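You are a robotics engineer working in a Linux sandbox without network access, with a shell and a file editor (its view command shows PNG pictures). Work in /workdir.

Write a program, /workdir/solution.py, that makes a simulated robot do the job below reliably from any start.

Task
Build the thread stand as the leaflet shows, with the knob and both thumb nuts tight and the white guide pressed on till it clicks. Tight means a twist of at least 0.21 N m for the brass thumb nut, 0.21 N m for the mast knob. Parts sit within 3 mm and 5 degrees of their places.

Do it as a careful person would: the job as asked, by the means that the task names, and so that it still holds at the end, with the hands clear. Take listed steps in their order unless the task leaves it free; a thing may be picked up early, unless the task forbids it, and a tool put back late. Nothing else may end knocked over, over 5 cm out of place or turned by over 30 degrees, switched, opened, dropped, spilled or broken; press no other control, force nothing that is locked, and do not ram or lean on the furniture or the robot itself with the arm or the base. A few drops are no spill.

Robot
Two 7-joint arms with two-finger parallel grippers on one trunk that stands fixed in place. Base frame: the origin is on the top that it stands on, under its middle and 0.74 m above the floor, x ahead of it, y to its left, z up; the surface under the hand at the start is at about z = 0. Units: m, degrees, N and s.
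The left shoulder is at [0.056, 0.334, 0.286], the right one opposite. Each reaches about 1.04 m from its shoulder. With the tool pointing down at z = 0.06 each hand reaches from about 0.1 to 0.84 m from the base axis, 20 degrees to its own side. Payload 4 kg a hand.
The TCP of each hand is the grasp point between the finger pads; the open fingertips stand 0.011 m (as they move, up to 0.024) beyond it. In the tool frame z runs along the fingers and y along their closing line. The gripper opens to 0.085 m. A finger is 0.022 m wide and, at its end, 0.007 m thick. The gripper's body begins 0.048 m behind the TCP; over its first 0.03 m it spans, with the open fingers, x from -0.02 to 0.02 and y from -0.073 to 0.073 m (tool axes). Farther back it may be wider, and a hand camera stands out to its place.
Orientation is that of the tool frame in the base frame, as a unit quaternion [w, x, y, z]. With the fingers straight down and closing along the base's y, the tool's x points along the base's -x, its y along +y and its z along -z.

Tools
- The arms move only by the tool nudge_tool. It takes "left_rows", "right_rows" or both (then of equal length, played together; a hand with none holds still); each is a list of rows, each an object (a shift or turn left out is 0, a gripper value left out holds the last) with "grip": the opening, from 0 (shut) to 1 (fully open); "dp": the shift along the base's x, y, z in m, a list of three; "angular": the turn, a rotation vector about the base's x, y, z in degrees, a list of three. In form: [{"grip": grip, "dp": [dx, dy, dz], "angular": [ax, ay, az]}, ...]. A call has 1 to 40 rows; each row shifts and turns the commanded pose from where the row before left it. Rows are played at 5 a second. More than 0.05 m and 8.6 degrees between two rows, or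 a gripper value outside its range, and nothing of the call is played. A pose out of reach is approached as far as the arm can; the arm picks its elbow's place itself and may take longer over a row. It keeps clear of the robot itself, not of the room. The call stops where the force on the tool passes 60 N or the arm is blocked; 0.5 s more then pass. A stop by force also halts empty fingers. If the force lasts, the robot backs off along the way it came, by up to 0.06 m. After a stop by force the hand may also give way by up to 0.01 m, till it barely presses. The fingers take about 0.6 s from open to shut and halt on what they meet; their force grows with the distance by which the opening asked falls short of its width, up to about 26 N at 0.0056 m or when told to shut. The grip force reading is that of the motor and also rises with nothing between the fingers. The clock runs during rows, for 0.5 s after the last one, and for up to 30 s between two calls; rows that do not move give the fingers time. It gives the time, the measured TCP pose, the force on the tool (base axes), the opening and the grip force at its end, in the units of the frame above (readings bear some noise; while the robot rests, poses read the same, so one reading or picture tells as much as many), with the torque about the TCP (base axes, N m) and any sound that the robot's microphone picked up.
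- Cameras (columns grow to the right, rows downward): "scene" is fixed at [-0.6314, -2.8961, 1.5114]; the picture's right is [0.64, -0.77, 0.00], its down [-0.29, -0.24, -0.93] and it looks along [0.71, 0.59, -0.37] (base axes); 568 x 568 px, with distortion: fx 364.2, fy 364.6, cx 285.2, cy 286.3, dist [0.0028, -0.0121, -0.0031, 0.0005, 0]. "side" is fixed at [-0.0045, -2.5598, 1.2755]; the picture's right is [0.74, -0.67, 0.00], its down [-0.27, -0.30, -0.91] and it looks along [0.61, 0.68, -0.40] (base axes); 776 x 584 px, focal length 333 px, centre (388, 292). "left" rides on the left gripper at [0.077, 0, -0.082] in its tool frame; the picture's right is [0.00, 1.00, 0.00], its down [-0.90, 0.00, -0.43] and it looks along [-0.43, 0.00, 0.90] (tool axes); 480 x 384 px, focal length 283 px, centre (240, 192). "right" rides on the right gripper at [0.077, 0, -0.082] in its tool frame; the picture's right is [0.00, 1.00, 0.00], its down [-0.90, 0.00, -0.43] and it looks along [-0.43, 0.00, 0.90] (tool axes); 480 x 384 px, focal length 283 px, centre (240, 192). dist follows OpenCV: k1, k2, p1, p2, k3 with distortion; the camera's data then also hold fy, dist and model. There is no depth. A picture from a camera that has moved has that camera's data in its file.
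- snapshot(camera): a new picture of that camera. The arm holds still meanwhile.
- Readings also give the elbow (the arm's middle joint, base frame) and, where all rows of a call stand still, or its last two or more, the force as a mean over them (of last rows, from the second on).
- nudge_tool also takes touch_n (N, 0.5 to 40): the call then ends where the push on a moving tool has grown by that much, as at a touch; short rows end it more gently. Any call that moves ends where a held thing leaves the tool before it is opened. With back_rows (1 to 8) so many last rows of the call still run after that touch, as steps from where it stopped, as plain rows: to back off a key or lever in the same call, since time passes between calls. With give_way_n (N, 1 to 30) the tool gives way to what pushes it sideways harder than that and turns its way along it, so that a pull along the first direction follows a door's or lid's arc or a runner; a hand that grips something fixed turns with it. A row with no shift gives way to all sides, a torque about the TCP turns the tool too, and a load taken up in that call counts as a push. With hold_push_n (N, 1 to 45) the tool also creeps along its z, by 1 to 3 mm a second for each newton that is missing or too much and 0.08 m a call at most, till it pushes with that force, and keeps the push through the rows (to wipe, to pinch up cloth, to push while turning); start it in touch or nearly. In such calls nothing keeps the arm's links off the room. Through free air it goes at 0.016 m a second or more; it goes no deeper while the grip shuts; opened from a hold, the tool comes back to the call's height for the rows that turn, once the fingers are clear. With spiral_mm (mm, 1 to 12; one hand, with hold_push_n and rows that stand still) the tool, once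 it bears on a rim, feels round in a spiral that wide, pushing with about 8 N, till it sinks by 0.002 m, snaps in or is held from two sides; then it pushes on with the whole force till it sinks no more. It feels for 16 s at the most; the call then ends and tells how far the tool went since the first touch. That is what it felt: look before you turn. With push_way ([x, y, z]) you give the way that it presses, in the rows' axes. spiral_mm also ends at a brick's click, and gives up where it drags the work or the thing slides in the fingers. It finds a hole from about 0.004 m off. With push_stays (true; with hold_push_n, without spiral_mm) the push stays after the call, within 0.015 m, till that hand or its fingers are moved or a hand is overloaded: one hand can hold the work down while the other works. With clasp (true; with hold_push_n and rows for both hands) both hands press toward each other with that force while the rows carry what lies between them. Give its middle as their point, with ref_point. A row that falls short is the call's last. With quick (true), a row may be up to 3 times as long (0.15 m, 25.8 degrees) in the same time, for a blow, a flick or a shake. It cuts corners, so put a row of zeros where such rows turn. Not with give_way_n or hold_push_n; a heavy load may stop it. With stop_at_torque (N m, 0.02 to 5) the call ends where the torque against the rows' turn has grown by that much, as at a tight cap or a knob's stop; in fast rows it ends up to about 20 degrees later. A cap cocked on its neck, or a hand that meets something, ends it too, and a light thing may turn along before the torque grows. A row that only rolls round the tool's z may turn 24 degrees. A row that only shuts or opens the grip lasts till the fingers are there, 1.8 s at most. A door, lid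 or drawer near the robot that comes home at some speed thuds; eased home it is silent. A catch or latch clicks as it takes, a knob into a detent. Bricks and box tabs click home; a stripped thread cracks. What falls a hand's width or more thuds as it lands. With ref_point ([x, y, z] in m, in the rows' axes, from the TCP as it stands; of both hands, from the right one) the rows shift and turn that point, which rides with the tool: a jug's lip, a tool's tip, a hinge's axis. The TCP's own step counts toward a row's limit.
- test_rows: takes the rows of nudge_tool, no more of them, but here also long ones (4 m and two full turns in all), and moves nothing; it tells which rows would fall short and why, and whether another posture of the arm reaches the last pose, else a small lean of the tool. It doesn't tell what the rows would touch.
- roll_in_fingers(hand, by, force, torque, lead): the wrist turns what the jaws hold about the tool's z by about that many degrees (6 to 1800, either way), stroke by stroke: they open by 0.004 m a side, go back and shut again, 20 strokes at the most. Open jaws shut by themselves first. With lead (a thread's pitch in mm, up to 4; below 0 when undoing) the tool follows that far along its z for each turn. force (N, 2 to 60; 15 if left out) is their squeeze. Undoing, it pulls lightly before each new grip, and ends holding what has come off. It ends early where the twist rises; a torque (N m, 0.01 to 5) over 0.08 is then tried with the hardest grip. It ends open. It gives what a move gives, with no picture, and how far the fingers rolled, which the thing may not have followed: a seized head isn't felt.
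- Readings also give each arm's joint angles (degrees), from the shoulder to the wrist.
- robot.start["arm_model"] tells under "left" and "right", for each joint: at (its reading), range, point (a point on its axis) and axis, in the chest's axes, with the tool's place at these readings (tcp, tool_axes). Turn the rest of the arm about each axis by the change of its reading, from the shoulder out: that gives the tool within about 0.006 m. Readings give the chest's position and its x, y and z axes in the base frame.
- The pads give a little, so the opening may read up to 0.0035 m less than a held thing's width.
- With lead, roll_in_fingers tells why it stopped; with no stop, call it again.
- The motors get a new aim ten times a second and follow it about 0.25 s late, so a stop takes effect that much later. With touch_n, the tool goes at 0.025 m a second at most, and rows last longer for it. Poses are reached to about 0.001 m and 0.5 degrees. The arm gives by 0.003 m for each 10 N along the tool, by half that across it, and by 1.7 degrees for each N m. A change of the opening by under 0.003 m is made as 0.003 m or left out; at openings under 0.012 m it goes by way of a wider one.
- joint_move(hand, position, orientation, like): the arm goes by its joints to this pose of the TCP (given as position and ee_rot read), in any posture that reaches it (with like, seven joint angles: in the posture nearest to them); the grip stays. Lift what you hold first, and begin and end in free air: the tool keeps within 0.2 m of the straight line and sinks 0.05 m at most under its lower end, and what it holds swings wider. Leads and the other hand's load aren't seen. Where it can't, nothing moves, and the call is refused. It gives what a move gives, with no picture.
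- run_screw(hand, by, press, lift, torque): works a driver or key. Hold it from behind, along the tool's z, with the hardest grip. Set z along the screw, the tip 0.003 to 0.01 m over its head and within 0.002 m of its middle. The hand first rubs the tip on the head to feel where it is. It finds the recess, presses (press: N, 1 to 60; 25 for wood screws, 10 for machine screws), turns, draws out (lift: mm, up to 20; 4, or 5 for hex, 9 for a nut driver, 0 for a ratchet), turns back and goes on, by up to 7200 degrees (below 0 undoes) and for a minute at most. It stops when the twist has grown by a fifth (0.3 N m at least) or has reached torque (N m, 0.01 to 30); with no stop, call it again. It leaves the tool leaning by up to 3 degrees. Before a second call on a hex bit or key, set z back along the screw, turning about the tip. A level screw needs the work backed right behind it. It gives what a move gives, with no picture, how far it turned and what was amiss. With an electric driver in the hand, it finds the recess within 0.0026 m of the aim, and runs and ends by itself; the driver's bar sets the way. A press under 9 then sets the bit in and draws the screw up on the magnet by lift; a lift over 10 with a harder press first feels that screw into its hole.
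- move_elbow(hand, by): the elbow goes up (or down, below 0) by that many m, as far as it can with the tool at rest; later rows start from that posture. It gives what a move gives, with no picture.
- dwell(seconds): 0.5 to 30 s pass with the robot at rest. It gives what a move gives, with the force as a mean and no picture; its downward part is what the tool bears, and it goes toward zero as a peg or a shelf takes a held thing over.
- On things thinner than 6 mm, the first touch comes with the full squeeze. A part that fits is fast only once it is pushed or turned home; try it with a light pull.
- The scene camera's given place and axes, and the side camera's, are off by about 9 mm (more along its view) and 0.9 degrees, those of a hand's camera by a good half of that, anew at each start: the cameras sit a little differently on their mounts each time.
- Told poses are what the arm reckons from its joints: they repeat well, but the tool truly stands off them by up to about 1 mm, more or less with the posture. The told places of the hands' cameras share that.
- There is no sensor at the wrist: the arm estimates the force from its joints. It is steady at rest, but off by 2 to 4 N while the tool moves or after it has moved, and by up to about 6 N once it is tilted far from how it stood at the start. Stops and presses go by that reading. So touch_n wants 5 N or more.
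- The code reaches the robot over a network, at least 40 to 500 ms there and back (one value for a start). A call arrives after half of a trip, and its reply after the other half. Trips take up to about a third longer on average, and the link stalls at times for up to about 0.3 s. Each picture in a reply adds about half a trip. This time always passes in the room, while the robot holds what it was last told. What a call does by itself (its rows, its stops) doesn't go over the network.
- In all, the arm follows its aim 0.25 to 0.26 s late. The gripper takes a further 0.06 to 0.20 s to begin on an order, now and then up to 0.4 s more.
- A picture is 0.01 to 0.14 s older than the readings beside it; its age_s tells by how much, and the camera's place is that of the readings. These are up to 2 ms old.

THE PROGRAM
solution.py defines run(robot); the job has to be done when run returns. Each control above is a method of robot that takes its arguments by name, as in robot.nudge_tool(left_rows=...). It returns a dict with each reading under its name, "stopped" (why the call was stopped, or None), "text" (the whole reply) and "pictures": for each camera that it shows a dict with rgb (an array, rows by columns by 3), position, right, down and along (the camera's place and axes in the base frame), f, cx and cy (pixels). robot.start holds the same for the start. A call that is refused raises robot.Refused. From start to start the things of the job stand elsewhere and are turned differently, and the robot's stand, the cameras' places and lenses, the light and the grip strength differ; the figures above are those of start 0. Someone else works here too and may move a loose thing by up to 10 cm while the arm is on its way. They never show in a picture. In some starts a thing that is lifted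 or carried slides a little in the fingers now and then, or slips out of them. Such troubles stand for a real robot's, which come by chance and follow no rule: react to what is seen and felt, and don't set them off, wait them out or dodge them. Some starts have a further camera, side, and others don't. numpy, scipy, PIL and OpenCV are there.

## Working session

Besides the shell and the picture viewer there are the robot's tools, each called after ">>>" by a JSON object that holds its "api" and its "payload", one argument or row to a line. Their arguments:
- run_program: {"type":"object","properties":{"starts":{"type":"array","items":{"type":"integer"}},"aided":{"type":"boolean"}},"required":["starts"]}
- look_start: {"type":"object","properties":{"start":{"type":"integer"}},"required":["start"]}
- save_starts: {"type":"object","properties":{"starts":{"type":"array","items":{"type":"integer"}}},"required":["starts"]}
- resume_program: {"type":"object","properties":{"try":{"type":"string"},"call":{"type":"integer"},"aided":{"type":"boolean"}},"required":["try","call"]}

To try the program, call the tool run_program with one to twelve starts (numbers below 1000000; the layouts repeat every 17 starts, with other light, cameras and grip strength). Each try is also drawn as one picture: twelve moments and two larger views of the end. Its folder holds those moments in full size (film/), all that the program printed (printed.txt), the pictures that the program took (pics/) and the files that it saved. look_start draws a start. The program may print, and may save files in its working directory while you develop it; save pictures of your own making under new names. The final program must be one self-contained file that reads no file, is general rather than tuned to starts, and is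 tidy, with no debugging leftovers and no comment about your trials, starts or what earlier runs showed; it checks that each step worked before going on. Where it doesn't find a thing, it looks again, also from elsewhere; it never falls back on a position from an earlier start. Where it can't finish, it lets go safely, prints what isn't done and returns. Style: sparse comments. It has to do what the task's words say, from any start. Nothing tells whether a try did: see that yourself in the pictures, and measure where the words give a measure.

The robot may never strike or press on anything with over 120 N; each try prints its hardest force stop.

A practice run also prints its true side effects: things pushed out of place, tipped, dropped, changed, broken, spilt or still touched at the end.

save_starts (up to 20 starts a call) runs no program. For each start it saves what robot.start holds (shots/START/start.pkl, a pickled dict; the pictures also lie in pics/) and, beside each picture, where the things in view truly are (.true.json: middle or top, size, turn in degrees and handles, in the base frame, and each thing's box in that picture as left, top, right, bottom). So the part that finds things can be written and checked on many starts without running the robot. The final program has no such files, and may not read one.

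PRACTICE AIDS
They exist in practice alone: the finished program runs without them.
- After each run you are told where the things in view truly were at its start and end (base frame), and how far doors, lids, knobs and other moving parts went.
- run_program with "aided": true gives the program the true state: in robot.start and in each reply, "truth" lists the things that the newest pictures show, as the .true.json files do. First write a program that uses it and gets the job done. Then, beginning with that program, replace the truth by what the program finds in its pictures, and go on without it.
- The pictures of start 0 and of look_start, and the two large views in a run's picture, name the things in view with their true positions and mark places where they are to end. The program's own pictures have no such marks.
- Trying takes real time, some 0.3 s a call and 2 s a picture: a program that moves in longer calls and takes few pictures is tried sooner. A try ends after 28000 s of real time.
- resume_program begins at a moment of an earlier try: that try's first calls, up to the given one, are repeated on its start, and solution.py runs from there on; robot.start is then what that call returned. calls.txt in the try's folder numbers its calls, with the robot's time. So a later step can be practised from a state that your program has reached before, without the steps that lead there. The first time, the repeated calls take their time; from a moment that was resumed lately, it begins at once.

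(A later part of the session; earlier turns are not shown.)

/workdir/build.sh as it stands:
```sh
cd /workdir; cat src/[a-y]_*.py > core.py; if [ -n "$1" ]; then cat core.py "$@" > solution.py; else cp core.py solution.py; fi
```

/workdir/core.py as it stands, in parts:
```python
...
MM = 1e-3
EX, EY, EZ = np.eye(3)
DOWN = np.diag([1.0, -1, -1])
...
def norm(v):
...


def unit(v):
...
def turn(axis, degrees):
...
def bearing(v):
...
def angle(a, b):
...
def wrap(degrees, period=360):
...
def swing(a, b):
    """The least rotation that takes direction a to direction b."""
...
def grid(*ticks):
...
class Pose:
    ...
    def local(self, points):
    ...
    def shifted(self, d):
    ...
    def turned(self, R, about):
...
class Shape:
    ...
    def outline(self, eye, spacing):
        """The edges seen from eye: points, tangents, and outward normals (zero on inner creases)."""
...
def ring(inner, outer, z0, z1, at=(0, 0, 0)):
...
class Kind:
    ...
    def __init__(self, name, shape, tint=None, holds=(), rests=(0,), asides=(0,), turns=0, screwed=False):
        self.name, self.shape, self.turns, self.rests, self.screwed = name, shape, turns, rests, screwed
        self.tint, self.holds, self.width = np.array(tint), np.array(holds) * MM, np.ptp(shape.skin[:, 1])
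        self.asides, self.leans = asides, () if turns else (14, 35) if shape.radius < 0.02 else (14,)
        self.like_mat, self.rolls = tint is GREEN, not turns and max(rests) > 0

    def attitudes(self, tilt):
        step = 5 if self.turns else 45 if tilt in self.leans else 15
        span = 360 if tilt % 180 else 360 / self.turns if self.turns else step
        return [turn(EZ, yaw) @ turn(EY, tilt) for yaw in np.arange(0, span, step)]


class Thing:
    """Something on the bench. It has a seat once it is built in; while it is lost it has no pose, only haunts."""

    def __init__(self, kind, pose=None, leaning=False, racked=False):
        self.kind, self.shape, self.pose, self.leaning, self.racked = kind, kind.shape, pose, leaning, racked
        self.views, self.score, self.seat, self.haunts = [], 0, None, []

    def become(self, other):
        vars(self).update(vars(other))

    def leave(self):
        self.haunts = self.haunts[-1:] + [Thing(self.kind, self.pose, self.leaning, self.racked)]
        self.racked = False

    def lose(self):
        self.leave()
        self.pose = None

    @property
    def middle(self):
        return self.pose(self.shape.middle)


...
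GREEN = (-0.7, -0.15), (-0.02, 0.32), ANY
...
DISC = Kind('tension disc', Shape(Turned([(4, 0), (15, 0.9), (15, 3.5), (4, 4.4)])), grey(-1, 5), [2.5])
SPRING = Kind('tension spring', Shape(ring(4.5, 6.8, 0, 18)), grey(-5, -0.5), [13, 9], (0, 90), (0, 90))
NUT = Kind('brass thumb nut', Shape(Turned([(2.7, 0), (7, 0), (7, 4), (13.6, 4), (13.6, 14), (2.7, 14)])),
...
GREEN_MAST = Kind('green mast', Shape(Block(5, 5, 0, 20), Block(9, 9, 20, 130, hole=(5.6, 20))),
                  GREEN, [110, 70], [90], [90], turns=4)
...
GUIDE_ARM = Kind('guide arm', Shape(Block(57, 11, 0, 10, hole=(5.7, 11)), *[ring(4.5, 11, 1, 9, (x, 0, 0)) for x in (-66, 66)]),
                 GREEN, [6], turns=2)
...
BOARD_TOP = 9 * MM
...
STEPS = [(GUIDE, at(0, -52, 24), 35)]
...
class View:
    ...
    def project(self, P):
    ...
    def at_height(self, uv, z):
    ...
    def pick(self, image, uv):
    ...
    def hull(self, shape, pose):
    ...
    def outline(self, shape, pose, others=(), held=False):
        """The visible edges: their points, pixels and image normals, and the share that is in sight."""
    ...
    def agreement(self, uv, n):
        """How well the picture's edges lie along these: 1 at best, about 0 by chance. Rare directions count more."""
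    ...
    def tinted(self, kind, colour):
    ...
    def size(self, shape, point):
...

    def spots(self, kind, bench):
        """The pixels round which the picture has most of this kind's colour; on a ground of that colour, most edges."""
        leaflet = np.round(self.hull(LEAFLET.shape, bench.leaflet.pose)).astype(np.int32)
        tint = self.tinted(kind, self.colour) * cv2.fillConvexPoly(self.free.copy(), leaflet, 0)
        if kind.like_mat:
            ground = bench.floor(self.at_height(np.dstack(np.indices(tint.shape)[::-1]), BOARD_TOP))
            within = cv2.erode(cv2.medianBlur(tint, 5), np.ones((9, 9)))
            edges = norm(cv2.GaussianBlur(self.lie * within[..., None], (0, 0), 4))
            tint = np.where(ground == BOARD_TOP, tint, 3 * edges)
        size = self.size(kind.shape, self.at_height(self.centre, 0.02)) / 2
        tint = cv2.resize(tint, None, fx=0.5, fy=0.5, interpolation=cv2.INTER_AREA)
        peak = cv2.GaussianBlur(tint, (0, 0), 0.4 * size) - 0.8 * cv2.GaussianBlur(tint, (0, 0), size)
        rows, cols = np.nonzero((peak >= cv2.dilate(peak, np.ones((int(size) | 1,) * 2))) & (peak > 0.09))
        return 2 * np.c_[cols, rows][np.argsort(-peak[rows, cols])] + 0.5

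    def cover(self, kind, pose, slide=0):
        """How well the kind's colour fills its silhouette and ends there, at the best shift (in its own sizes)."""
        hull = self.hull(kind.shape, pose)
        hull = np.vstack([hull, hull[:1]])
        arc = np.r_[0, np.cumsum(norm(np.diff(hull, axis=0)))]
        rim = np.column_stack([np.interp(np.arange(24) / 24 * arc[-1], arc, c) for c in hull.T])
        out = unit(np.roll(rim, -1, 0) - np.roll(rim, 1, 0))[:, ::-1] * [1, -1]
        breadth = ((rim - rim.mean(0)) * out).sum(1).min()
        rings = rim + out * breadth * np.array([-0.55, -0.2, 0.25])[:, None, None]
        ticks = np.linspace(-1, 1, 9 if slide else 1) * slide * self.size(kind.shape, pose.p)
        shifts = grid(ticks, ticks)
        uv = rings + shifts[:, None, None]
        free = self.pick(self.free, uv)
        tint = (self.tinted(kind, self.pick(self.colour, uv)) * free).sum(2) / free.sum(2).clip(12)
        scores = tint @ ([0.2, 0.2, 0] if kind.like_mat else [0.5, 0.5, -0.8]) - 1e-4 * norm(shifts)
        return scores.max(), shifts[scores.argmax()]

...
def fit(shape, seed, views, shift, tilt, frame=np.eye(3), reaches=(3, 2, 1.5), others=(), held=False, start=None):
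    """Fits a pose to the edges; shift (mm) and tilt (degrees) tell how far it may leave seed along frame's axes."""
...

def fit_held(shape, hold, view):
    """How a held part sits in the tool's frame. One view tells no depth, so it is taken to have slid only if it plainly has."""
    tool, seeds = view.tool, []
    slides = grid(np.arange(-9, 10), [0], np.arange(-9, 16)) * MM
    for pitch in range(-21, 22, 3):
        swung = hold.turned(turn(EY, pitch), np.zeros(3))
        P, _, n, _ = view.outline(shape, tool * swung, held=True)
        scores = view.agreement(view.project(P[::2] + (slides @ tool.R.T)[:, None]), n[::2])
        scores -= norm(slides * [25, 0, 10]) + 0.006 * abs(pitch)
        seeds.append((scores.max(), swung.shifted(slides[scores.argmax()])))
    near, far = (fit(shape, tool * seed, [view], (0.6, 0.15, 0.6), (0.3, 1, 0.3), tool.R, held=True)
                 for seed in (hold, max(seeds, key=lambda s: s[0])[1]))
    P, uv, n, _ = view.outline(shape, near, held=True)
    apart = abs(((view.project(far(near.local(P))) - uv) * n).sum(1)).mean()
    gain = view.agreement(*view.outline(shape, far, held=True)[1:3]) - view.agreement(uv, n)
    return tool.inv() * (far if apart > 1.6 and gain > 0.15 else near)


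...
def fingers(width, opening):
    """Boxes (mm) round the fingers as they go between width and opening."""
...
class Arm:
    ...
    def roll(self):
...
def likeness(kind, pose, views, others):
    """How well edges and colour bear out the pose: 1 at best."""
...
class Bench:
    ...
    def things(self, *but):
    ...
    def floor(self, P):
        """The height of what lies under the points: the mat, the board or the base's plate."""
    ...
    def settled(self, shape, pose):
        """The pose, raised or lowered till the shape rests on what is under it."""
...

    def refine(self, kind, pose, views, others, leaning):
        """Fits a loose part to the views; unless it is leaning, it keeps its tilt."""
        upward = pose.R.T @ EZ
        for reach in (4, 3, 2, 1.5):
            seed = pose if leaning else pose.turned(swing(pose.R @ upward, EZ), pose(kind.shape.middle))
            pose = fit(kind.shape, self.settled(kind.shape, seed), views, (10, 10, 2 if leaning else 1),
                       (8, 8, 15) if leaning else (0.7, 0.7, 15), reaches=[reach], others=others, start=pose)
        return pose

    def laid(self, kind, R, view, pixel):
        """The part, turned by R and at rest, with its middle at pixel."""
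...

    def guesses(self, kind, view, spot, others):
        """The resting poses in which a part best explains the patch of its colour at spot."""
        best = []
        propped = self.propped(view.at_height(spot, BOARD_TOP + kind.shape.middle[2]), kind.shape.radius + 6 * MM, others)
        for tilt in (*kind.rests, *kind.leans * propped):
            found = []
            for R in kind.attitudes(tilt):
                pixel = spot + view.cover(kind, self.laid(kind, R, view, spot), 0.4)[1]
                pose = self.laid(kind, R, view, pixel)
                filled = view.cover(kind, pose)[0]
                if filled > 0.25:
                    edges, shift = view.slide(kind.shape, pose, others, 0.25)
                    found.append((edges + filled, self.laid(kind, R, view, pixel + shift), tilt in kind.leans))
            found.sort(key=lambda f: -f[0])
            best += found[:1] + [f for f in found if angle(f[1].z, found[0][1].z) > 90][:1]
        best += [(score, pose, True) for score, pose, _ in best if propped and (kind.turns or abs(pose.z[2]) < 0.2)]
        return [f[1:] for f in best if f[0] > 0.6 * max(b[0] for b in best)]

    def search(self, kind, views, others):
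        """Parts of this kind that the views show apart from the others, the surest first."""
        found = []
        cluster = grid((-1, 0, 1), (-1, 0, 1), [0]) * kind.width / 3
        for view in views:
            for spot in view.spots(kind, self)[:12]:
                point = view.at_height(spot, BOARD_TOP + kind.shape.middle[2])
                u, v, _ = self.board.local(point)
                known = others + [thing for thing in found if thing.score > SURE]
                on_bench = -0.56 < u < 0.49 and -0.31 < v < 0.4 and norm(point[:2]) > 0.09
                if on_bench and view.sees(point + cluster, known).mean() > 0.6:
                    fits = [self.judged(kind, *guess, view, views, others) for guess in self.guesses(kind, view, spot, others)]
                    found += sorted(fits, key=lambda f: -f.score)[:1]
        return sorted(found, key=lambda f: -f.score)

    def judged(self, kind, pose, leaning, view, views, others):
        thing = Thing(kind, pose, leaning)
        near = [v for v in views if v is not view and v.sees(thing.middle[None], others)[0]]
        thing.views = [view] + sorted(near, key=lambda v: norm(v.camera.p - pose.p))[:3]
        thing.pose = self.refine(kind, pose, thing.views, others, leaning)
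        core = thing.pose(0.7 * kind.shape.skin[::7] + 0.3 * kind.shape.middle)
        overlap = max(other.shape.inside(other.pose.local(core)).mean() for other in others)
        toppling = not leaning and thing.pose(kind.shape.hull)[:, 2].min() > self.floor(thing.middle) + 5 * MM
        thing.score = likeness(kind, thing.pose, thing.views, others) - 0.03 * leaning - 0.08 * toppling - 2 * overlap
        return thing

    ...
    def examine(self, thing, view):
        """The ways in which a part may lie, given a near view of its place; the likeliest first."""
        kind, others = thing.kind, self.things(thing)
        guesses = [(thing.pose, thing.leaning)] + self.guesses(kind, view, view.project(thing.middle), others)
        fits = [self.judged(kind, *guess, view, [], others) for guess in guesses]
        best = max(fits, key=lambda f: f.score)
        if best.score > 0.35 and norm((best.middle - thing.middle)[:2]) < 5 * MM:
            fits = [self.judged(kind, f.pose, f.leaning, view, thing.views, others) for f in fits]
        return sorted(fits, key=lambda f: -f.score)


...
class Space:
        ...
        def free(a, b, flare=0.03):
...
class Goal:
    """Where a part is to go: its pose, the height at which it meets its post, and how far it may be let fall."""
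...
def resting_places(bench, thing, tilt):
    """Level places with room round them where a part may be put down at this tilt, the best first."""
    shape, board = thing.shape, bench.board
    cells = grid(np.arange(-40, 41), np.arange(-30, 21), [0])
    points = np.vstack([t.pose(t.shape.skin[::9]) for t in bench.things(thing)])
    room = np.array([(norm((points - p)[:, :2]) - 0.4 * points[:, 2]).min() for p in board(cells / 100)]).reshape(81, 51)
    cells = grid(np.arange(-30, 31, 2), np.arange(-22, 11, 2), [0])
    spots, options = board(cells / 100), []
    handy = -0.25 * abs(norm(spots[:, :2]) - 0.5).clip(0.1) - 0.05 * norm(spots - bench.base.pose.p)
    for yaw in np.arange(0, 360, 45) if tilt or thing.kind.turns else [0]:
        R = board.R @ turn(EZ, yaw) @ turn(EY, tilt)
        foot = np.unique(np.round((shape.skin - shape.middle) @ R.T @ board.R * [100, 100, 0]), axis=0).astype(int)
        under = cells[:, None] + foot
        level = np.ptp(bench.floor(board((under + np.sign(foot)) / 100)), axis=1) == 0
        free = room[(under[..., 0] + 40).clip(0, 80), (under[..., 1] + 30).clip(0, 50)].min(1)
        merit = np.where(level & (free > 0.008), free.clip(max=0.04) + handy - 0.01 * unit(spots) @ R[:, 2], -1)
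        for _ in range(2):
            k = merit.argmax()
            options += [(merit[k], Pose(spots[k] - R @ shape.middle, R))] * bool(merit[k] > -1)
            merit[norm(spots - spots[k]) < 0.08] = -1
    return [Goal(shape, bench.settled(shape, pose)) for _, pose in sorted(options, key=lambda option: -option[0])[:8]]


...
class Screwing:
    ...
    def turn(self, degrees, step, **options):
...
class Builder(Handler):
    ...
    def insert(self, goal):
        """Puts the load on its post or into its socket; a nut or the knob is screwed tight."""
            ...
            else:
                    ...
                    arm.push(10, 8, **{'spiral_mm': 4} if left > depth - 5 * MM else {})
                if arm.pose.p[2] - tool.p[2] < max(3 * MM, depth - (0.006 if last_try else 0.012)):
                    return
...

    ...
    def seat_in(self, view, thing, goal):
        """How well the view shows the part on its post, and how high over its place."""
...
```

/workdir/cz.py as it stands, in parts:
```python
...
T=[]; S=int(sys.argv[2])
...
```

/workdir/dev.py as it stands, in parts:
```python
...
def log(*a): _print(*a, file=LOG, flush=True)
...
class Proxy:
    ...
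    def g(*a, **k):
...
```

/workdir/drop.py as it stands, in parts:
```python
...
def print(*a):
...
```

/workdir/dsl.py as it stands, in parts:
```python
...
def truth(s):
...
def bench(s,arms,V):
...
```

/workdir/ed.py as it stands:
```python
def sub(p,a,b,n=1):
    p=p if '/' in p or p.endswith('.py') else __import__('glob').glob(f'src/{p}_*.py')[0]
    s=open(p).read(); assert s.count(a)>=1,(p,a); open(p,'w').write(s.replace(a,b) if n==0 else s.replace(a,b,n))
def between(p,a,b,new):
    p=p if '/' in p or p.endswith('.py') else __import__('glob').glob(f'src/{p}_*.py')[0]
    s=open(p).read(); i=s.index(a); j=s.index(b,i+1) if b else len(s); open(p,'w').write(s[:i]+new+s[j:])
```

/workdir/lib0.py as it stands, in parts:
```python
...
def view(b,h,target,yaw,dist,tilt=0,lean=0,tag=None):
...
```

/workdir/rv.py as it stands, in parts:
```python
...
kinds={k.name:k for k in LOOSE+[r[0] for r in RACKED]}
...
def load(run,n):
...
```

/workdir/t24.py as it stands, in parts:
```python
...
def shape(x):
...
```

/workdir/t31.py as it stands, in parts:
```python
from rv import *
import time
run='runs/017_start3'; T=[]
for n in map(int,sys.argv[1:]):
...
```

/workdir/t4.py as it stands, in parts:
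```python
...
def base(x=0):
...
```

View /workdir/v.png

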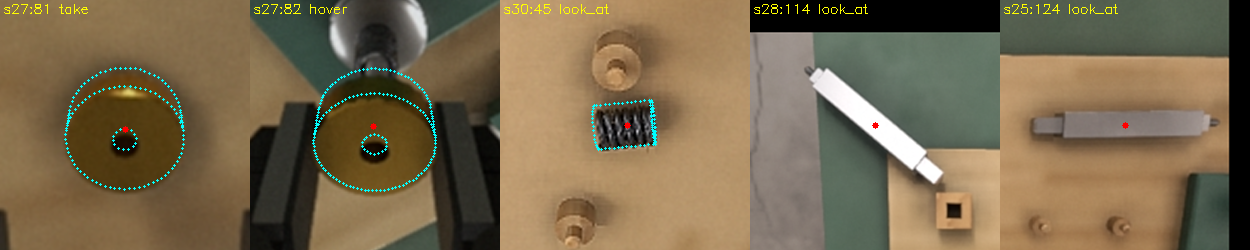

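```bash
cd /workdir && export OMP_NUM_THREADS=1
cat > t32.py <<'E'
"""pinpoint error against truth for variants of the height prior"""
from rv import *
import collections,core
S=[]
for run in sorted(glob.glob('runs/020_start*')):
    for l in open(run+'/log.txt'):
        if l.startswith('   view') and l.split()[-1]=='take':
            v=load(run,int(l.split()[1])); C=[t for t in v.bench.parts if t.pose and not t.seat]
            t=min(C,key=lambda t:norm(v.tool.local(t.middle)*[1,1,.3])); O=[o for o in v.truth or [] if o['name']==t.kind.name and norm(o['centre']-t.middle)<.008]
            if O: S.append((run[-2:],v,t,np.array(O[0]['centre'])))
R=collections.defaultdict(list)
for s,v,t,c in S:
    B=v.bench; others=B.things(t)
    if t.leaning or t.racked: continue
    row=[]
    for sz in (1,.3,.1):
        pose=t.pose; up=pose.R.T@EZ
        for reach in (4,3,2,1.5):
            seed=pose.turned(swing(pose.R@up,EZ),pose(t.shape.middle))
            pose=fit(t.shape,B.settled(t.shape,seed),[v],(10,10,sz),(.7,.7,15),reaches=[reach],others=others,start=pose)
        row.append((c-pose(t.shape.middle))@v.tool.R/MM)
    R[t.kind.name[-6:]+str(int(round(angle(t.pose.z,EZ)/90)))].append(row)
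for k,x in sorted(R.items()):
    x=np.array(x); print(k,len(x),' | '.join(f'x {x[:,i,0].mean():+.1f}~{x[:,i,0].std():.1f} z {x[:,i,2].mean():+.1f}~{x[:,i,2].std():.1f}' for i in range(3)))
x=np.vstack([np.array(x) for x in R.values()]); print('rms',np.sqrt((x**2).mean(0)).round(2).tolist(),'max',abs(x).max(0).round(1).tolist())
E
python3 t32.py
```

```text
 guide0 6 x +0.6~0.5 z -1.4~0.3 | x -0.0~0.5 z -0.1~0.1 | x -0.1~0.5 z +0.1~0.1
 guide1 18 x +1.3~1.3 z -2.4~1.7 | x +0.1~0.7 z -0.4~0.6 | x -0.1~0.7 z -0.0~0.4
holder0 14 x -0.4~0.5 z +0.7~0.4 | x -0.2~0.4 z +0.2~0.1 | x -0.2~0.4 z +0.1~0.1
holder1 5 x -0.1~0.1 z +1.1~0.1 | x +0.0~0.2 z +0.8~0.1 | x +0.1~0.3 z +0.6~0.2
mb nut0 25 x +0.9~0.6 z -1.6~0.6 | x +0.1~0.4 z -0.3~0.1 | x -0.0~0.4 z +0.1~0.1
n cone0 13 x -0.5~0.5 z +1.3~0.3 | x -0.1~0.5 z +0.4~0.1 | x -0.0~0.4 z +0.2~0.1
n cone1 3 x -0.7~0.8 z +1.3~0.4 | x -0.9~1.2 z +1.6~0.4 | x -0.9~1.4 z +1.6~0.8
n disc0 20 x -0.6~0.8 z +1.2~1.6 | x -0.5~1.3 z +1.0~2.6 | x -0.4~1.2 z +0.9~2.7
n mast1 2 x -0.1~1.0 z -0.5~0.1 | x -0.2~1.0 z -0.2~0.1 | x -0.2~1.0 z -0.0~0.2
r mast1 5 x +0.3~0.9 z -0.8~1.2 | x -0.0~0.5 z +0.1~0.6 | x -0.3~0.3 z +0.6~0.3
rk pad0 17 x +0.3~0.6 z -0.9~0.5 | x -0.1~0.5 z -0.3~0.3 | x -0.2~0.5 z +0.1~0.2
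spring0 2 x +1.2~0.4 z -3.0~0.2 | x -0.2~0.5 z -0.1~0.0 | x -0.4~0.6 z +0.3~0.1
spring1 36 x +1.0~1.0 z -3.0~1.2 | x -0.8~0.7 z +0.2~0.4 | x -0.9~0.7 z +0.4~0.4
t knob0 10 x -0.1~1.2 z -0.6~0.9 | x -0.2~1.1 z -0.5~1.3 | x -0.3~1.1 z -0.4~1.3
t knob1 5 x +0.4~0.3 z -0.4~0.3 | x +0.1~0.3 z +0.1~0.4 | x +0.0~0.4 z +0.3~0.5
t knob2 3 x -0.3~0.2 z +1.0~0.6 | x -0.0~0.3 z +0.5~0.3 | x +0.1~0.3 z +0.4~0.2
rms [[1.11, 0.52, 2.1], [0.85, 0.52, 1.07], [0.85, 0.52, 1.07]] max [[4.6, 1.7, 7.3], [5.7, 1.7, 12.2], [5.4, 1.7, 12.5]]
```

```bash
cd /workdir && export OMP_NUM_THREADS=1; cp core.py core_old.py; python3 - <<'E'
from ed import *
sub('f',"(10, 10, 2 if leaning else 1)","(10, 10, 0.6 if leaning else 0.2)")
sub('c',"ring(4.5, 6.8, 0, 18)","ring(4.5, 6.6, 0, 17.8)")
between('d',"def fit_held","    P, uv, n, _ = view.outline(shape, near",'''def fit_held(shape, hold, view):
    """How a held part sits in the tool's frame. One view tells no depth, so it is taken to have slid only if it
    plainly has, and then downward or along the fingers."""
    tool, seeds = view.tool, []
    slides = np.vstack([np.outer(np.arange(-9, 16) * MM, way) for way in (EZ, -tool.R[2] * [1, 0, 1])])
    for pitch in range(-21, 22, 3):
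        swung = hold.turned(turn(EY, pitch), np.zeros(3))
        P, _, n, _ = view.outline(shape, tool * swung, held=True)
        scores = view.agreement(view.project(P[::2] + (slides @ tool.R.T)[:, None]), n[::2])
        scores -= 12 * norm(slides) + 0.006 * abs(pitch)
        seeds.append((scores.max(), swung.shifted(slides[scores.argmax()])))
    frame = tool.R @ turn(EY, -43)
    near, far = (fit(shape, tool * seed, [view], (0.6, 0.15, 0.1), (0.3, 1, 0.3), frame, held=True)
                 for seed in (hold, max(seeds, key=lambda s: s[0])[1]))
''')
sub('l',"depth - (0.006 if last_try else 0.012)","depth - (0.006 if last_try and kind.turns == 4 else 0.012)")
E
sh build.sh; cat > t33.py <<'E'
"""fit_held against truth: prior, old, new"""
from rv import *
import core_old,collections
R=collections.defaultdict(list)
for run in sorted(glob.glob('runs/020_start*')):
    prev=''
    for l in open(run+'/log.txt'):
        if not l.startswith('   view'): continue
        tag=l.split()[-1]; first=tag=='hover' and prev=='take'; prev=tag
        if not first: continue
        v=load(run,int(l.split()[1])); t=v.held; c=(v.tool*v.hold)(t.shape.middle); O=[o for o in v.truth or [] if o['name']==t.kind.name and norm(o['centre']-c)<.02]
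        if not O: continue
        H=[v.hold,core_old.fit_held(t.shape,v.hold,v),fit_held(t.shape,v.hold,v)]
        e=[(O[0]['centre']-(v.tool*h)(t.shape.middle))/MM for h in H]; R[t.kind.name[-6:]].append([[norm(x[:2]),x[2]] for x in e])
        if norm(e[2][:2])>2.2: print(run[-2:],v.number,t.kind.name[-6:],v.grasp.tilt,[np.round(x@v.tool.R).astype(int)[::2].tolist() for x in e],O[0]['tilt'],end='; ')
print()
for k,x in sorted(R.items()): x=np.array(x); print(k,len(x),'xy',np.sqrt((x[...,0]**2).mean(0)).round(1),'z',np.sqrt((x[...,1]**2).mean(0)).round(1))
E
python3 t33.py
```

```text
20 30 n disc 0 [[2, 0], [2, 0], [2, 0]] 0; 20 34 n disc 0 [[2, 0], [2, -1], [2, 0]] 1; 20 51 spring 0 [[2, -1], [3, -3], [3, -1]] 2; 23 129 n cone 90 [[-5, 2], [-1, 1], [-6, 1]] 91; 24 52 spring 0 [[2, -3], [3, -4], [3, -3]] 4; 24 70 mb nut 0 [[2, -1], [3, 0], [2, 0]] 2; 24 136 t knob 0 [[-1, -3], [-1, 0], [-1, 0]] 96; 24 147 t knob 0 [[-1, -7], [-5, 2], [-1, -1]] 151; 27 75 spring 0 [[1, -2], [4, -3], [3, -2]] 3; 27 82 mb nut 0 [[2, -3], [3, -2], [2, -2]] 3; 
 guide 20 xy [1.4 1.3 1.3] z [1.  1.5 1. ]
de arm 6 xy [0.8 0.8 0.8] z [1.3 1.2 1.2]
holder 20 xy [1.1 1.  0.9] z [1. 1. 1.]
mb nut 9 xy [1.1 1.6 1.4] z [1.3 1.2 1. ]
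n cone 17 xy [1.5 1.4 1.7] z [1.2 2.  1.2]
n disc 44 xy [0.9 0.9 0.9] z [0.6 0.4 0.5]
n mast 7 xy [0.8 0.9 0.8] z [0.4 0.6 0.4]
r mast 8 xy [0.7 0.8 0.8] z [0.5 0.6 0.4]
rk pad 14 xy [1.2 0.8 0.9] z [2.4 1.  0.8]
spring 50 xy [0.9 1.5 1.1] z [2.  2.6 2.1]
t knob 16 xy [1.3 1.7 1.3] z [2.  0.8 0.7]
```

```bash
cd /workdir && export OMP_NUM_THREADS=1; python3 dg.py 020s28 15 16 3 | cut -c1-80; cat > t34.py <<'E'
"""search for a lost part in logged views: t34.py RUN kind n.."""
from rv import *
kind=[k for n,k in kinds.items() if sys.argv[2] in n][0]
for n in sys.argv[3:]:
    v=load('runs/'+sys.argv[1].replace('s','_start'),int(n)); B=v.bench; O=[o for o in v.truth or [] if o['name']==kind.name]
    if not O: continue
    c=np.array(O[0]['centre']); p=v.project(c); S=v.spots(kind,B); d=norm(S-p) if len(S) else np.array([999]); others=[t for t in B.things() if t.kind is not kind or t.seat]
    F=B.search(kind,[v],others)
    print(n,f'd{norm(c-v.camera.p):.2f} col',(v.pick(v.colour,p)-v.arm.wood).round(2),f'spot#{d.argmin()}/{len(S)} off {d.min():.0f}px size {v.size(kind.shape,c):.0f}',[(round(float(f.score),2),int(norm(f.middle-c)/MM),int(f.leaning)) for f in F[:2]])
E
python3 t34.py 020s25 silver 124 125 126 138 142; python3 t34.py 020s28 silver 114 115 118 134
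```

```text
DROP green mast 5 [-215,-99,212]
!! the green mast slipped out
v96 seek: green mast [-127,-107,9] t90 s0.55
v97 check: True green mast [-127,-107,9] t90 s0.58 | [-2,-0,-0] t90
plan: right cost 64 tilt 90 to [-34,-266,-0]
v99 fit_held: [-0,-0,0] [0,-1,0] e0.67 [1,0,-0] tilt 90
lower: left -0.0 of 0,off [-0,0]
v100 check: False green mast [-94,-206,1] t91 s0.65 | [18,0,-1] t90
v101 check: True green mast [-94,-206,1] t91 s0.61 | [18,0,-1] t90
plan: right cost 57 tilt 90 to [-34,-266,-0]
v103 fit_held: [0,0,1] [-0,-1,-0] e0.65 [-20,0,-1] tilt 91
lower: left 2.0 of 0,off [-0,-0]
v104 check: True green mast [-79,-219,1] t88 s0.68 | [-21,0,1] t93
v105 check: True green mast [-79,-219,1] t88 s0.65 | [-21,0,1] t93
plan: left cost 73 tilt 30 to [-0,32,17]
v107 fit_held: [-3,0,1] [0,6,-0] e0.68 [-13,-0,-17] tilt 179 
(24 lines)
124 d0.37 col [-0.16  0.32 -0.13] spot#0/7 off 11px size 53 [(0.23, 208, 1), (0.2, 22, 1)]
125 d0.35 col [-0.16  0.33 -0.09] spot#0/6 off 104px size 57 [(0.18, 210, 1), (0.15, 330, 0)]
126 d0.33 col [-0.16  0.32 -0.21] spot#0/6 off 54px size 60 [(0.18, 331, 1), (0.16, 98, 0)]
138 d0.38 col [-0.55  0.2  -0.5 ] spot#4/5 off 173px size 51 [(0.36, 289, 0), (0.3, 422, 0)]
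142 d0.23 col [-0.16  0.32 -0.29] spot#0/4 off 64px size 86 [(0.32, 66, 0), (0.2, 118, 1)]
114 d0.31 col [-0.2   0.33  0.58] spot#3/8 off 89px size 63 [(0.24, 176, 1), (0.23, 72, 0)]
115 d0.28 col [-0.18  0.33  0.54] spot#3/6 off 100px size 69 [(0.27, 191, 1), (0.27, 70, 0)]
118 d0.31 col [-0.21  0.18 -0.77] spot#0/3 off 139px size 64 [(0.35, 114, 0)]
134 d0.25 col [-0.36  0.19 -0.23] spot#2/5 off 277px size 79 [(0.21, 256, 1), (0.18, 157, 0)]
```

```bash
cd /workdir && export OMP_NUM_THREADS=1; python3 cz.py 4 320 020s28:97:green:85 020s28:100:green:85 020s28:101:green:85 020s28:105:green:85; python3 - <<'E'
from rv import *
for n in (97,100,101,104,105):
    v=load('runs/020_start28',n); B=v.bench; t=[t for t in B.parts if t.kind is GREEN_MAST][0]; c=np.array([o for o in v.truth if o['name']=='green mast'][0]['centre'])
    print(n,[(round(float(f.score),2),int(norm(f.middle-c)/MM),int(f.leaning)) for f in B.examine(t,v)])
E
```

```text
97 [(0.59, 2, 0), (0.59, 2, 0), (0.56, 2, 1), (0.47, 3, 0), (0.31, 29, 1)]
100 [(0.64, 1, 0), (0.64, 1, 0), (0.58, 19, 0), (0.57, 1, 1), (0.42, 17, 1)]
101 [(0.51, 18, 0), (0.5, 18, 0), (0.48, 18, 1), (0.44, 2, 0), (0.44, 4, 1)]
104 [(0.67, 21, 0), (0.67, 21, 0), (0.62, 21, 1), (0.43, 11, 0), (0.37, 15, 1)]
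105 [(0.6, 21, 0), (0.58, 21, 0), (0.57, 21, 1), (0.36, 20, 0), (0.35, 19, 1)]
```

View /workdir/v.png

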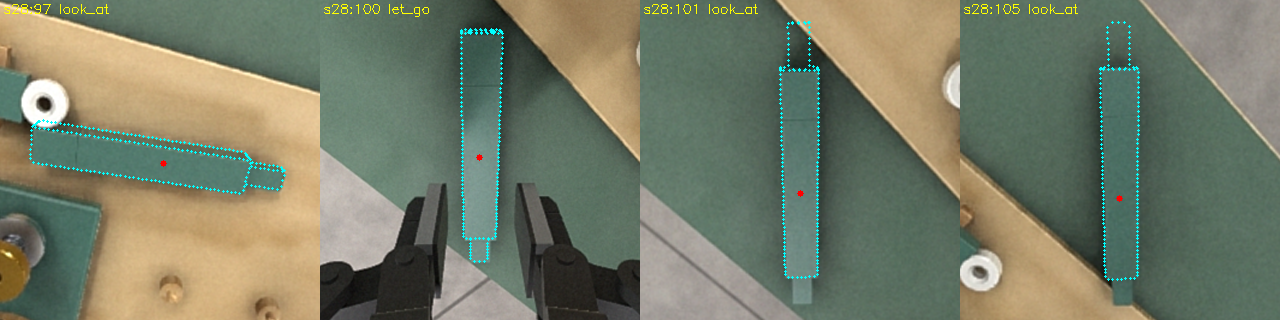

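```bash
cd /workdir && export OMP_NUM_THREADS=1; python3 - <<'E'
from ed import *
between('d',"    def spots(self","        size = self.size(kind.shape, self.at_height",'''    def free_of(self, leaflet):
        return cv2.fillConvexPoly(self.free.copy(), np.round(self.hull(leaflet.shape, leaflet.pose)).astype(np.int32), 0)

    def bars(self, kind, free):
        """The pixels and bearings at which two straight edges run side by side, as far apart and as long as the part."""
        along, across = np.arange(-60, 61) * 5 * MM, np.arange(-200, 201) * 1.5 * MM
        plane, found = grid(along, across, [0]).reshape(len(along), -1, 3), []
        reach = abs(along[40:81, None])
        kernel = (reach < 0.046) / 19 - (reach > 0.069) * 0.05
        for yaw in range(0, 180, 3):
            frame = Pose(self.at_height(self.centre, 0.02), turn(EZ, yaw))
            uv = self.project(frame(plane))
            x, y = unit(np.gradient(uv, axis=0)).transpose(2, 0, 1)
            edge = (self.pick(self.lie, uv) * np.dstack([y * y - x * x, -2 * x * y])).sum(-1) * self.pick(free, uv)
            line = cv2.dilate(cv2.filter2D(edge, -1, kernel), np.ones((1, 3)))
            pair = np.max([np.minimum(np.roll(line, k, 1), np.roll(line, -k, 1))
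                           for k in round(kind.width / (3 * MM)) + np.arange(3)], 0)
            peaks = (pair >= cv2.dilate(pair, np.ones((21, 21)))) & (pair > 0.25)
            found += [(-score, yaw, *pixel) for score, pixel in zip(pair[peaks], uv[peaks])]
        bars = []
        for _, yaw, *pixel in sorted(found):
            if all(norm(other - pixel) > 20 or abs(wrap(yaw - way, 180)) > 20 for other, way in bars):
                bars.append((np.array(pixel), yaw))
        return bars

    def spots(self, kind, free):
        """The pixels round which the picture has most of this kind's colour."""
        tint = self.tinted(kind, self.colour) * free
''')
sub('d',"return 2 * np.c_[cols, rows][np.argsort(-peak[rows, cols])] + 0.5","return [(pixel, None) for pixel in 2 * np.c_[cols, rows][np.argsort(-peak[rows, cols])] + 0.5]")
between('c',"    def attitudes","class Thing",'''    def attitudes(self, tilt, yaw=None):
        """The ways in which it may be turned at this tilt; with yaw, only those along that line."""
        yaws = (yaw, yaw + 180) if yaw is not None else range(0, 360 if tilt % 180 else 1, 45 if tilt in self.leans else 15)
        return [turn(EZ, yaw) @ turn(EY, tilt) for yaw in yaws]


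''')
sub('f',"def guesses(self, kind, view, spot, others):","def guesses(self, kind, view, spot, yaw, others):")
sub('f',"kind.attitudes(tilt):","kind.attitudes(tilt, yaw):")
sub('f',"                if filled > 0.25:","                if filled > 0.25 or kind.turns:")
sub('f',"            for spot in view.spots(kind, self)[:12]:","            for spot, yaw in (view.bars if kind.turns else view.spots)(kind, view.free_of(self.leaflet))[:12]:")
sub('f',"self.guesses(kind, view, spot, others)]","self.guesses(kind, view, spot, yaw, others)]")
sub('f',"""        guesses = [(thing.pose, thing.leaning)] + self.guesses(kind, view, view.project(thing.middle), others)
""","""        yaw = bearing(thing.pose.R[:, 0 if kind is GUIDE_ARM else 2]) if kind.turns else None
        guesses = [(thing.pose, thing.leaning)] + self.guesses(kind, view, view.project(thing.middle), yaw, others)
""")
sub('f',"""        core = thing.pose(0.7""","""        if kind.turns == 4:
            reverse = thing.pose * Pose().turned(DOWN, kind.shape.solids[1].mid)
            thing.pose = max(thing.pose, reverse, key=lambda pose: likeness(kind, pose, thing.views, others))
        core = thing.pose(0.7""")
sub('h',"""        merit = np.where(level & (free > 0.008), free.clip(max=0.04) + handy - 0.01 * unit(spots) @ R[:, 2], -1)
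""","""        merit = free.clip(max=0.04) + handy - 0.01 * unit(spots) @ R[:, 2] + 4 * thing.kind.like_mat * bench.floor(spots).clip(max=0.01)
        merit[~level | (free < 0.008) | (under[..., 1].min(1) < -23)] = -1
""")
sub('t34.py',"S=v.spots(kind,B)","S=np.array([s for s,_ in (v.bars if kind.turns else v.spots)(kind,v.free_of(B.leaflet))])")
sub('t34.py',"F=B.search","t0=time.time(); F=B.search"); sub('t34.py',"F[:2]])","F[:3]],f'{time.time()-t0:.0f}s')"); sub('t34.py',"from rv","import time\nfrom rv"); sub('t34.py'," col',(v.pick(v.colour,p)-v.arm.wood).round(2),f'"," ")
E
sh build.sh; python3 t34.py 020s25 silver 124 125 126 142; python3 t34.py 020s28 silver 114 115 116;  python3 t34.py 020s28 green 95 96 97 100 101 105
```

```text
124 d0.37 spot#1/94 off 11px size 53 [(0.25, 95, 0), (0.25, 25, 1), (0.22, 216, 1)] 1s
125 d0.35 spot#1/72 off 7px size 57 [(0.26, 28, 0), (0.22, 29, 0), (0.2, 32, 0)] 1s
126 d0.33 spot#1/164 off 10px size 60 [(0.35, 123, 0), (0.33, 146, 1), (0.32, 169, 1)] 1s
142 d0.23 spot#0/108 off 7px size 86 [(0.36, 129, 0), (0.31, 159, 1), (0.3, 4, 0)] 2s
114 d0.31 spot#1/127 off 6px size 63 [(0.54, 4, 1), (0.47, 5, 1), (0.24, 174, 1)] 1s
115 d0.28 spot#0/98 off 8px size 69 [(0.56, 7, 1), (0.53, 3, 1), (0.37, 17, 1)] 1s
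116 d0.32 spot#0/133 off 8px size 61 [(0.56, 4, 1), (0.56, 4, 1), (0.24, 328, 0)] 1s
95 d0.39 spot#2/106 off 2px size 48 [(0.59, 2, 0), (0.43, 6, 0), (0.34, 78, 1)] 1s
96 d0.33 spot#87/125 off 7px size 57 [(0.55, 2, 0), (0.55, 2, 0), (0.38, 100, 1)] 1s
97 d0.24 spot#8/100 off 10px size 77 [(0.59, 2, 0), (0.38, 3, 0), (0.34, 108, 1)] 1s
100 d0.18 spot#0/14 off 4px size 104 [(0.45, 4, 0), (0.31, 74, 1), (0.27, 125, 0)] 1s
101 d0.26 spot#0/56 off 11px size 72 [(0.62, 2, 0), (0.62, 2, 0), (0.3, 164, 0)] 1s
105 d0.26 spot#3/67 off 12px size 72 [(0.59, 2, 1), (0.59, 2, 0), (0.26, 180, 1)] 1s
```

```bash
cd /workdir && export OMP_NUM_THREADS=1; python3 - <<'E'
from ed import *
sub('f',"pixel = spot + view.cover(kind, self.laid(kind, R, view, spot), 0.4)[1]","pixel = spot if kind.turns else spot + view.cover(kind, self.laid(kind, R, view, spot), 0.4)[1]")
sub('d',"[0.2, 0.2, 0] if kind.like_mat else","[0.2, 0.2, 0] if kind.turns else")
sub('c',"self.like_mat, self.rolls = tint is GREEN, not turns and max(rests) > 0","self.rolls = not turns and max(rests) > 0")
sub('h',"4 * thing.kind.like_mat * bench.floor(spots).clip(max=0.01)","thing.kind.turns * bench.floor(spots).clip(max=0.01)")
sub('d',"cv2.filter2D(edge, -1, kernel)","cv2.filter2D(edge.clip(0) ** 2, -1, kernel)")
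sub('d',"(pair > 0.25)","(pair > 0.2)")
E
sh build.sh; python3 t34.py 020s25 silver 124 125 126 142; python3 t34.py 020s28 silver 114 115 116;  python3 t34.py 020s28 green 95 96 97 100 101 105; python3 cz.py 3 300 020s28:96:green:100 020s25:126:silver:100 020s28:115:silver:100
```

```text
124 d0.37 spot#0/36 off 2px size 53 [(0.62, 1, 0), (0.38, 19, 1), (0.26, 25, 0)] 2s
125 d0.35 spot#0/30 off 7px size 57 [(0.66, 0, 0), (0.3, 20, 0), (0.28, 26, 0)] 2s
126 d0.33 spot#1/75 off 8px size 60 [(0.55, 1, 0), (0.3, 120, 0), (0.25, 142, 0)] 2s
142 d0.23 spot#1/56 off 3px size 86 [(0.58, 1, 0), (0.3, 129, 0), (0.3, 134, 0)] 2s
114 d0.31 spot#0/50 off 8px size 63 [(0.48, 4, 1), (0.4, 17, 1), (0.28, 357, 0)] 1s
115 d0.28 spot#0/43 off 8px size 69 [(0.49, 3, 1), (0.48, 4, 1), (0.41, 16, 1)] 2s
116 d0.32 spot#0/53 off 8px size 61 [(0.49, 4, 1), (0.49, 4, 1), (0.29, 39, 0)] 1s
95 d0.39 spot#1/42 off 4px size 48 [(0.6, 2, 0), (0.36, 207, 0), (0.35, 94, 1)] 1s
96 d0.33 spot#2/52 off 6px size 57 [(0.55, 2, 0), (0.38, 1, 0), (0.27, 219, 0)] 1s
97 d0.24 spot#2/46 off 9px size 77 [(0.59, 2, 0), (0.22, 147, 0), (0.21, 123, 1)] 1s
100 d0.18 spot#0/7 off 4px size 104 [(0.45, 4, 0), (0.35, 28, 0), (0.22, 117, 0)] 1s
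101 d0.26 spot#0/30 off 1px size 72 [(0.62, 2, 0), (0.39, 26, 0), (0.29, 164, 0)] 1s
105 d0.26 spot#6/40 off 12px size 72 [(0.59, 1, 1), (0.59, 2, 0), (0.26, 181, 1)] 1s
```

```bash
cd /workdir && export OMP_NUM_THREADS=1; python3 - <<'E'
from ed import *
sub('f',"best += [(score, pose, True) for score, pose, _ in best if propped","best += [(score, self.rocked(kind, pose), True) for score, pose, _ in best if propped")
sub('f',"    def refine(self",'''    def rocked(self, kind, pose):
        """A part that lies across a step tips till its middle is lowest."""
        across, middle = np.cross(pose.R @ kind.lengthwise, EZ), kind.shape.middle
        poses = [self.settled(kind.shape, pose.turned(turn(across, pitch), pose(middle))) for pitch in range(-12, 13)]
        return min(poses, key=lambda pose: pose(middle)[2])

    def refine(self''')
sub('f',"bearing(thing.pose.R[:, 0 if kind is GUIDE_ARM else 2])","bearing(thing.pose.R @ kind.lengthwise)")
sub('c',"self.rolls = not turns and max(rests) > 0","self.rolls, self.lengthwise = not turns and max(rests) > 0, EX if turns == 2 else EZ")
E
sh build.sh; python3 t34.py 020s28 silver 114 115 116; cat > t35.py <<'E'
"""seat_in: present and absent"""
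from rv import *
import collections
NEXT={1:2,2:5,3:4,4:6,5:7,6:8,9:11,10:12,11:13,12:14,15:16,16:17,17:18}; R=collections.defaultdict(list)
for run in sorted(glob.glob('runs/018_start*')+glob.glob('runs/020_start2[14569]')):
    last=None
    for l in open(run+'/log.txt'):
        if l.startswith('   view') and l.split()[-1]=='let_go': last=int(l.split()[1])
        if l.startswith('STEP') and last and 0<int(l.split()[1]):
            k=int(l.split()[1])-1; v=load(run,last); B=Builder.__new__(Builder); b=B.bench=v.bench
            for j in (k,NEXT.get(k)):
                if j is None: continue
                kind,place,entry=STEPS[j]; g=Goal(kind.shape,b.base.pose*place,BOARD_TOP+entry*MM)
                t=min([t for t in b.parts if t.kind is kind and t.pose],key=lambda t:norm(t.pose.p-g.pose.p)) if j==k else Thing(kind,g.pose)
                s,z=B.seat_in(v,t,g); R[kind.name[-6:],j==k].append(s if z<3.3*MM else -s)
for (k,pos),x in sorted(R.items()):
    x=np.sort(x).round(2); print(k,'present' if pos else 'absent',len(x),x[:5] if pos else x[-4:])
E
python3 t35.py
```

```text
114 d0.31 spot#0/50 off 8px size 63 [(0.51, 1, 1), (0.39, 16, 1), (0.28, 357, 0)] 1s
115 d0.28 spot#0/43 off 8px size 69 [(0.55, 1, 1), (0.5, 3, 1), (0.34, 16, 1)] 2s
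116 d0.32 spot#0/53 off 8px size 61 [(0.54, 1, 1), (0.49, 4, 1), (0.29, 39, 0)] 1s
 guide present 12 [0.56 0.7  0.83 0.84 0.86]
de arm absent 11 [0.13 0.15 0.16 0.2 ]
de arm present 11 [0.6  0.61 0.62 0.62 0.62]
holder absent 22 [0.   0.02 0.03 0.1 ]
holder present 22 [0.59 0.7  0.71 0.71 0.71]
mb nut absent 23 [0 0 0 0]
mb nut present 22 [0.62 0.77 0.79 0.82 0.84]
n cone absent 22 [0.31 0.32 0.34 0.35]
n cone present 22 [0.72 0.72 0.72 0.73 0.74]
n disc absent 24 [0.81 0.83 0.85 0.87]
n disc present 48 [0.57 0.64 0.69 0.69 0.69]
n mast present 11 [0.44 0.55 0.6  0.62 0.62]
r mast absent 11 [0.29 0.33 0.33 0.47]
r mast present 11 [0.44 0.45 0.47 0.49 0.54]
rk pad present 22 [0.73 0.84 0.87 0.87 0.88]
spring absent 24 [0.27 0.27 0.31 0.36]
spring present 23 [0.22 0.29 0.3  0.35 0.35]
t knob absent 11 [0.   0.01 0.03 0.03]
```

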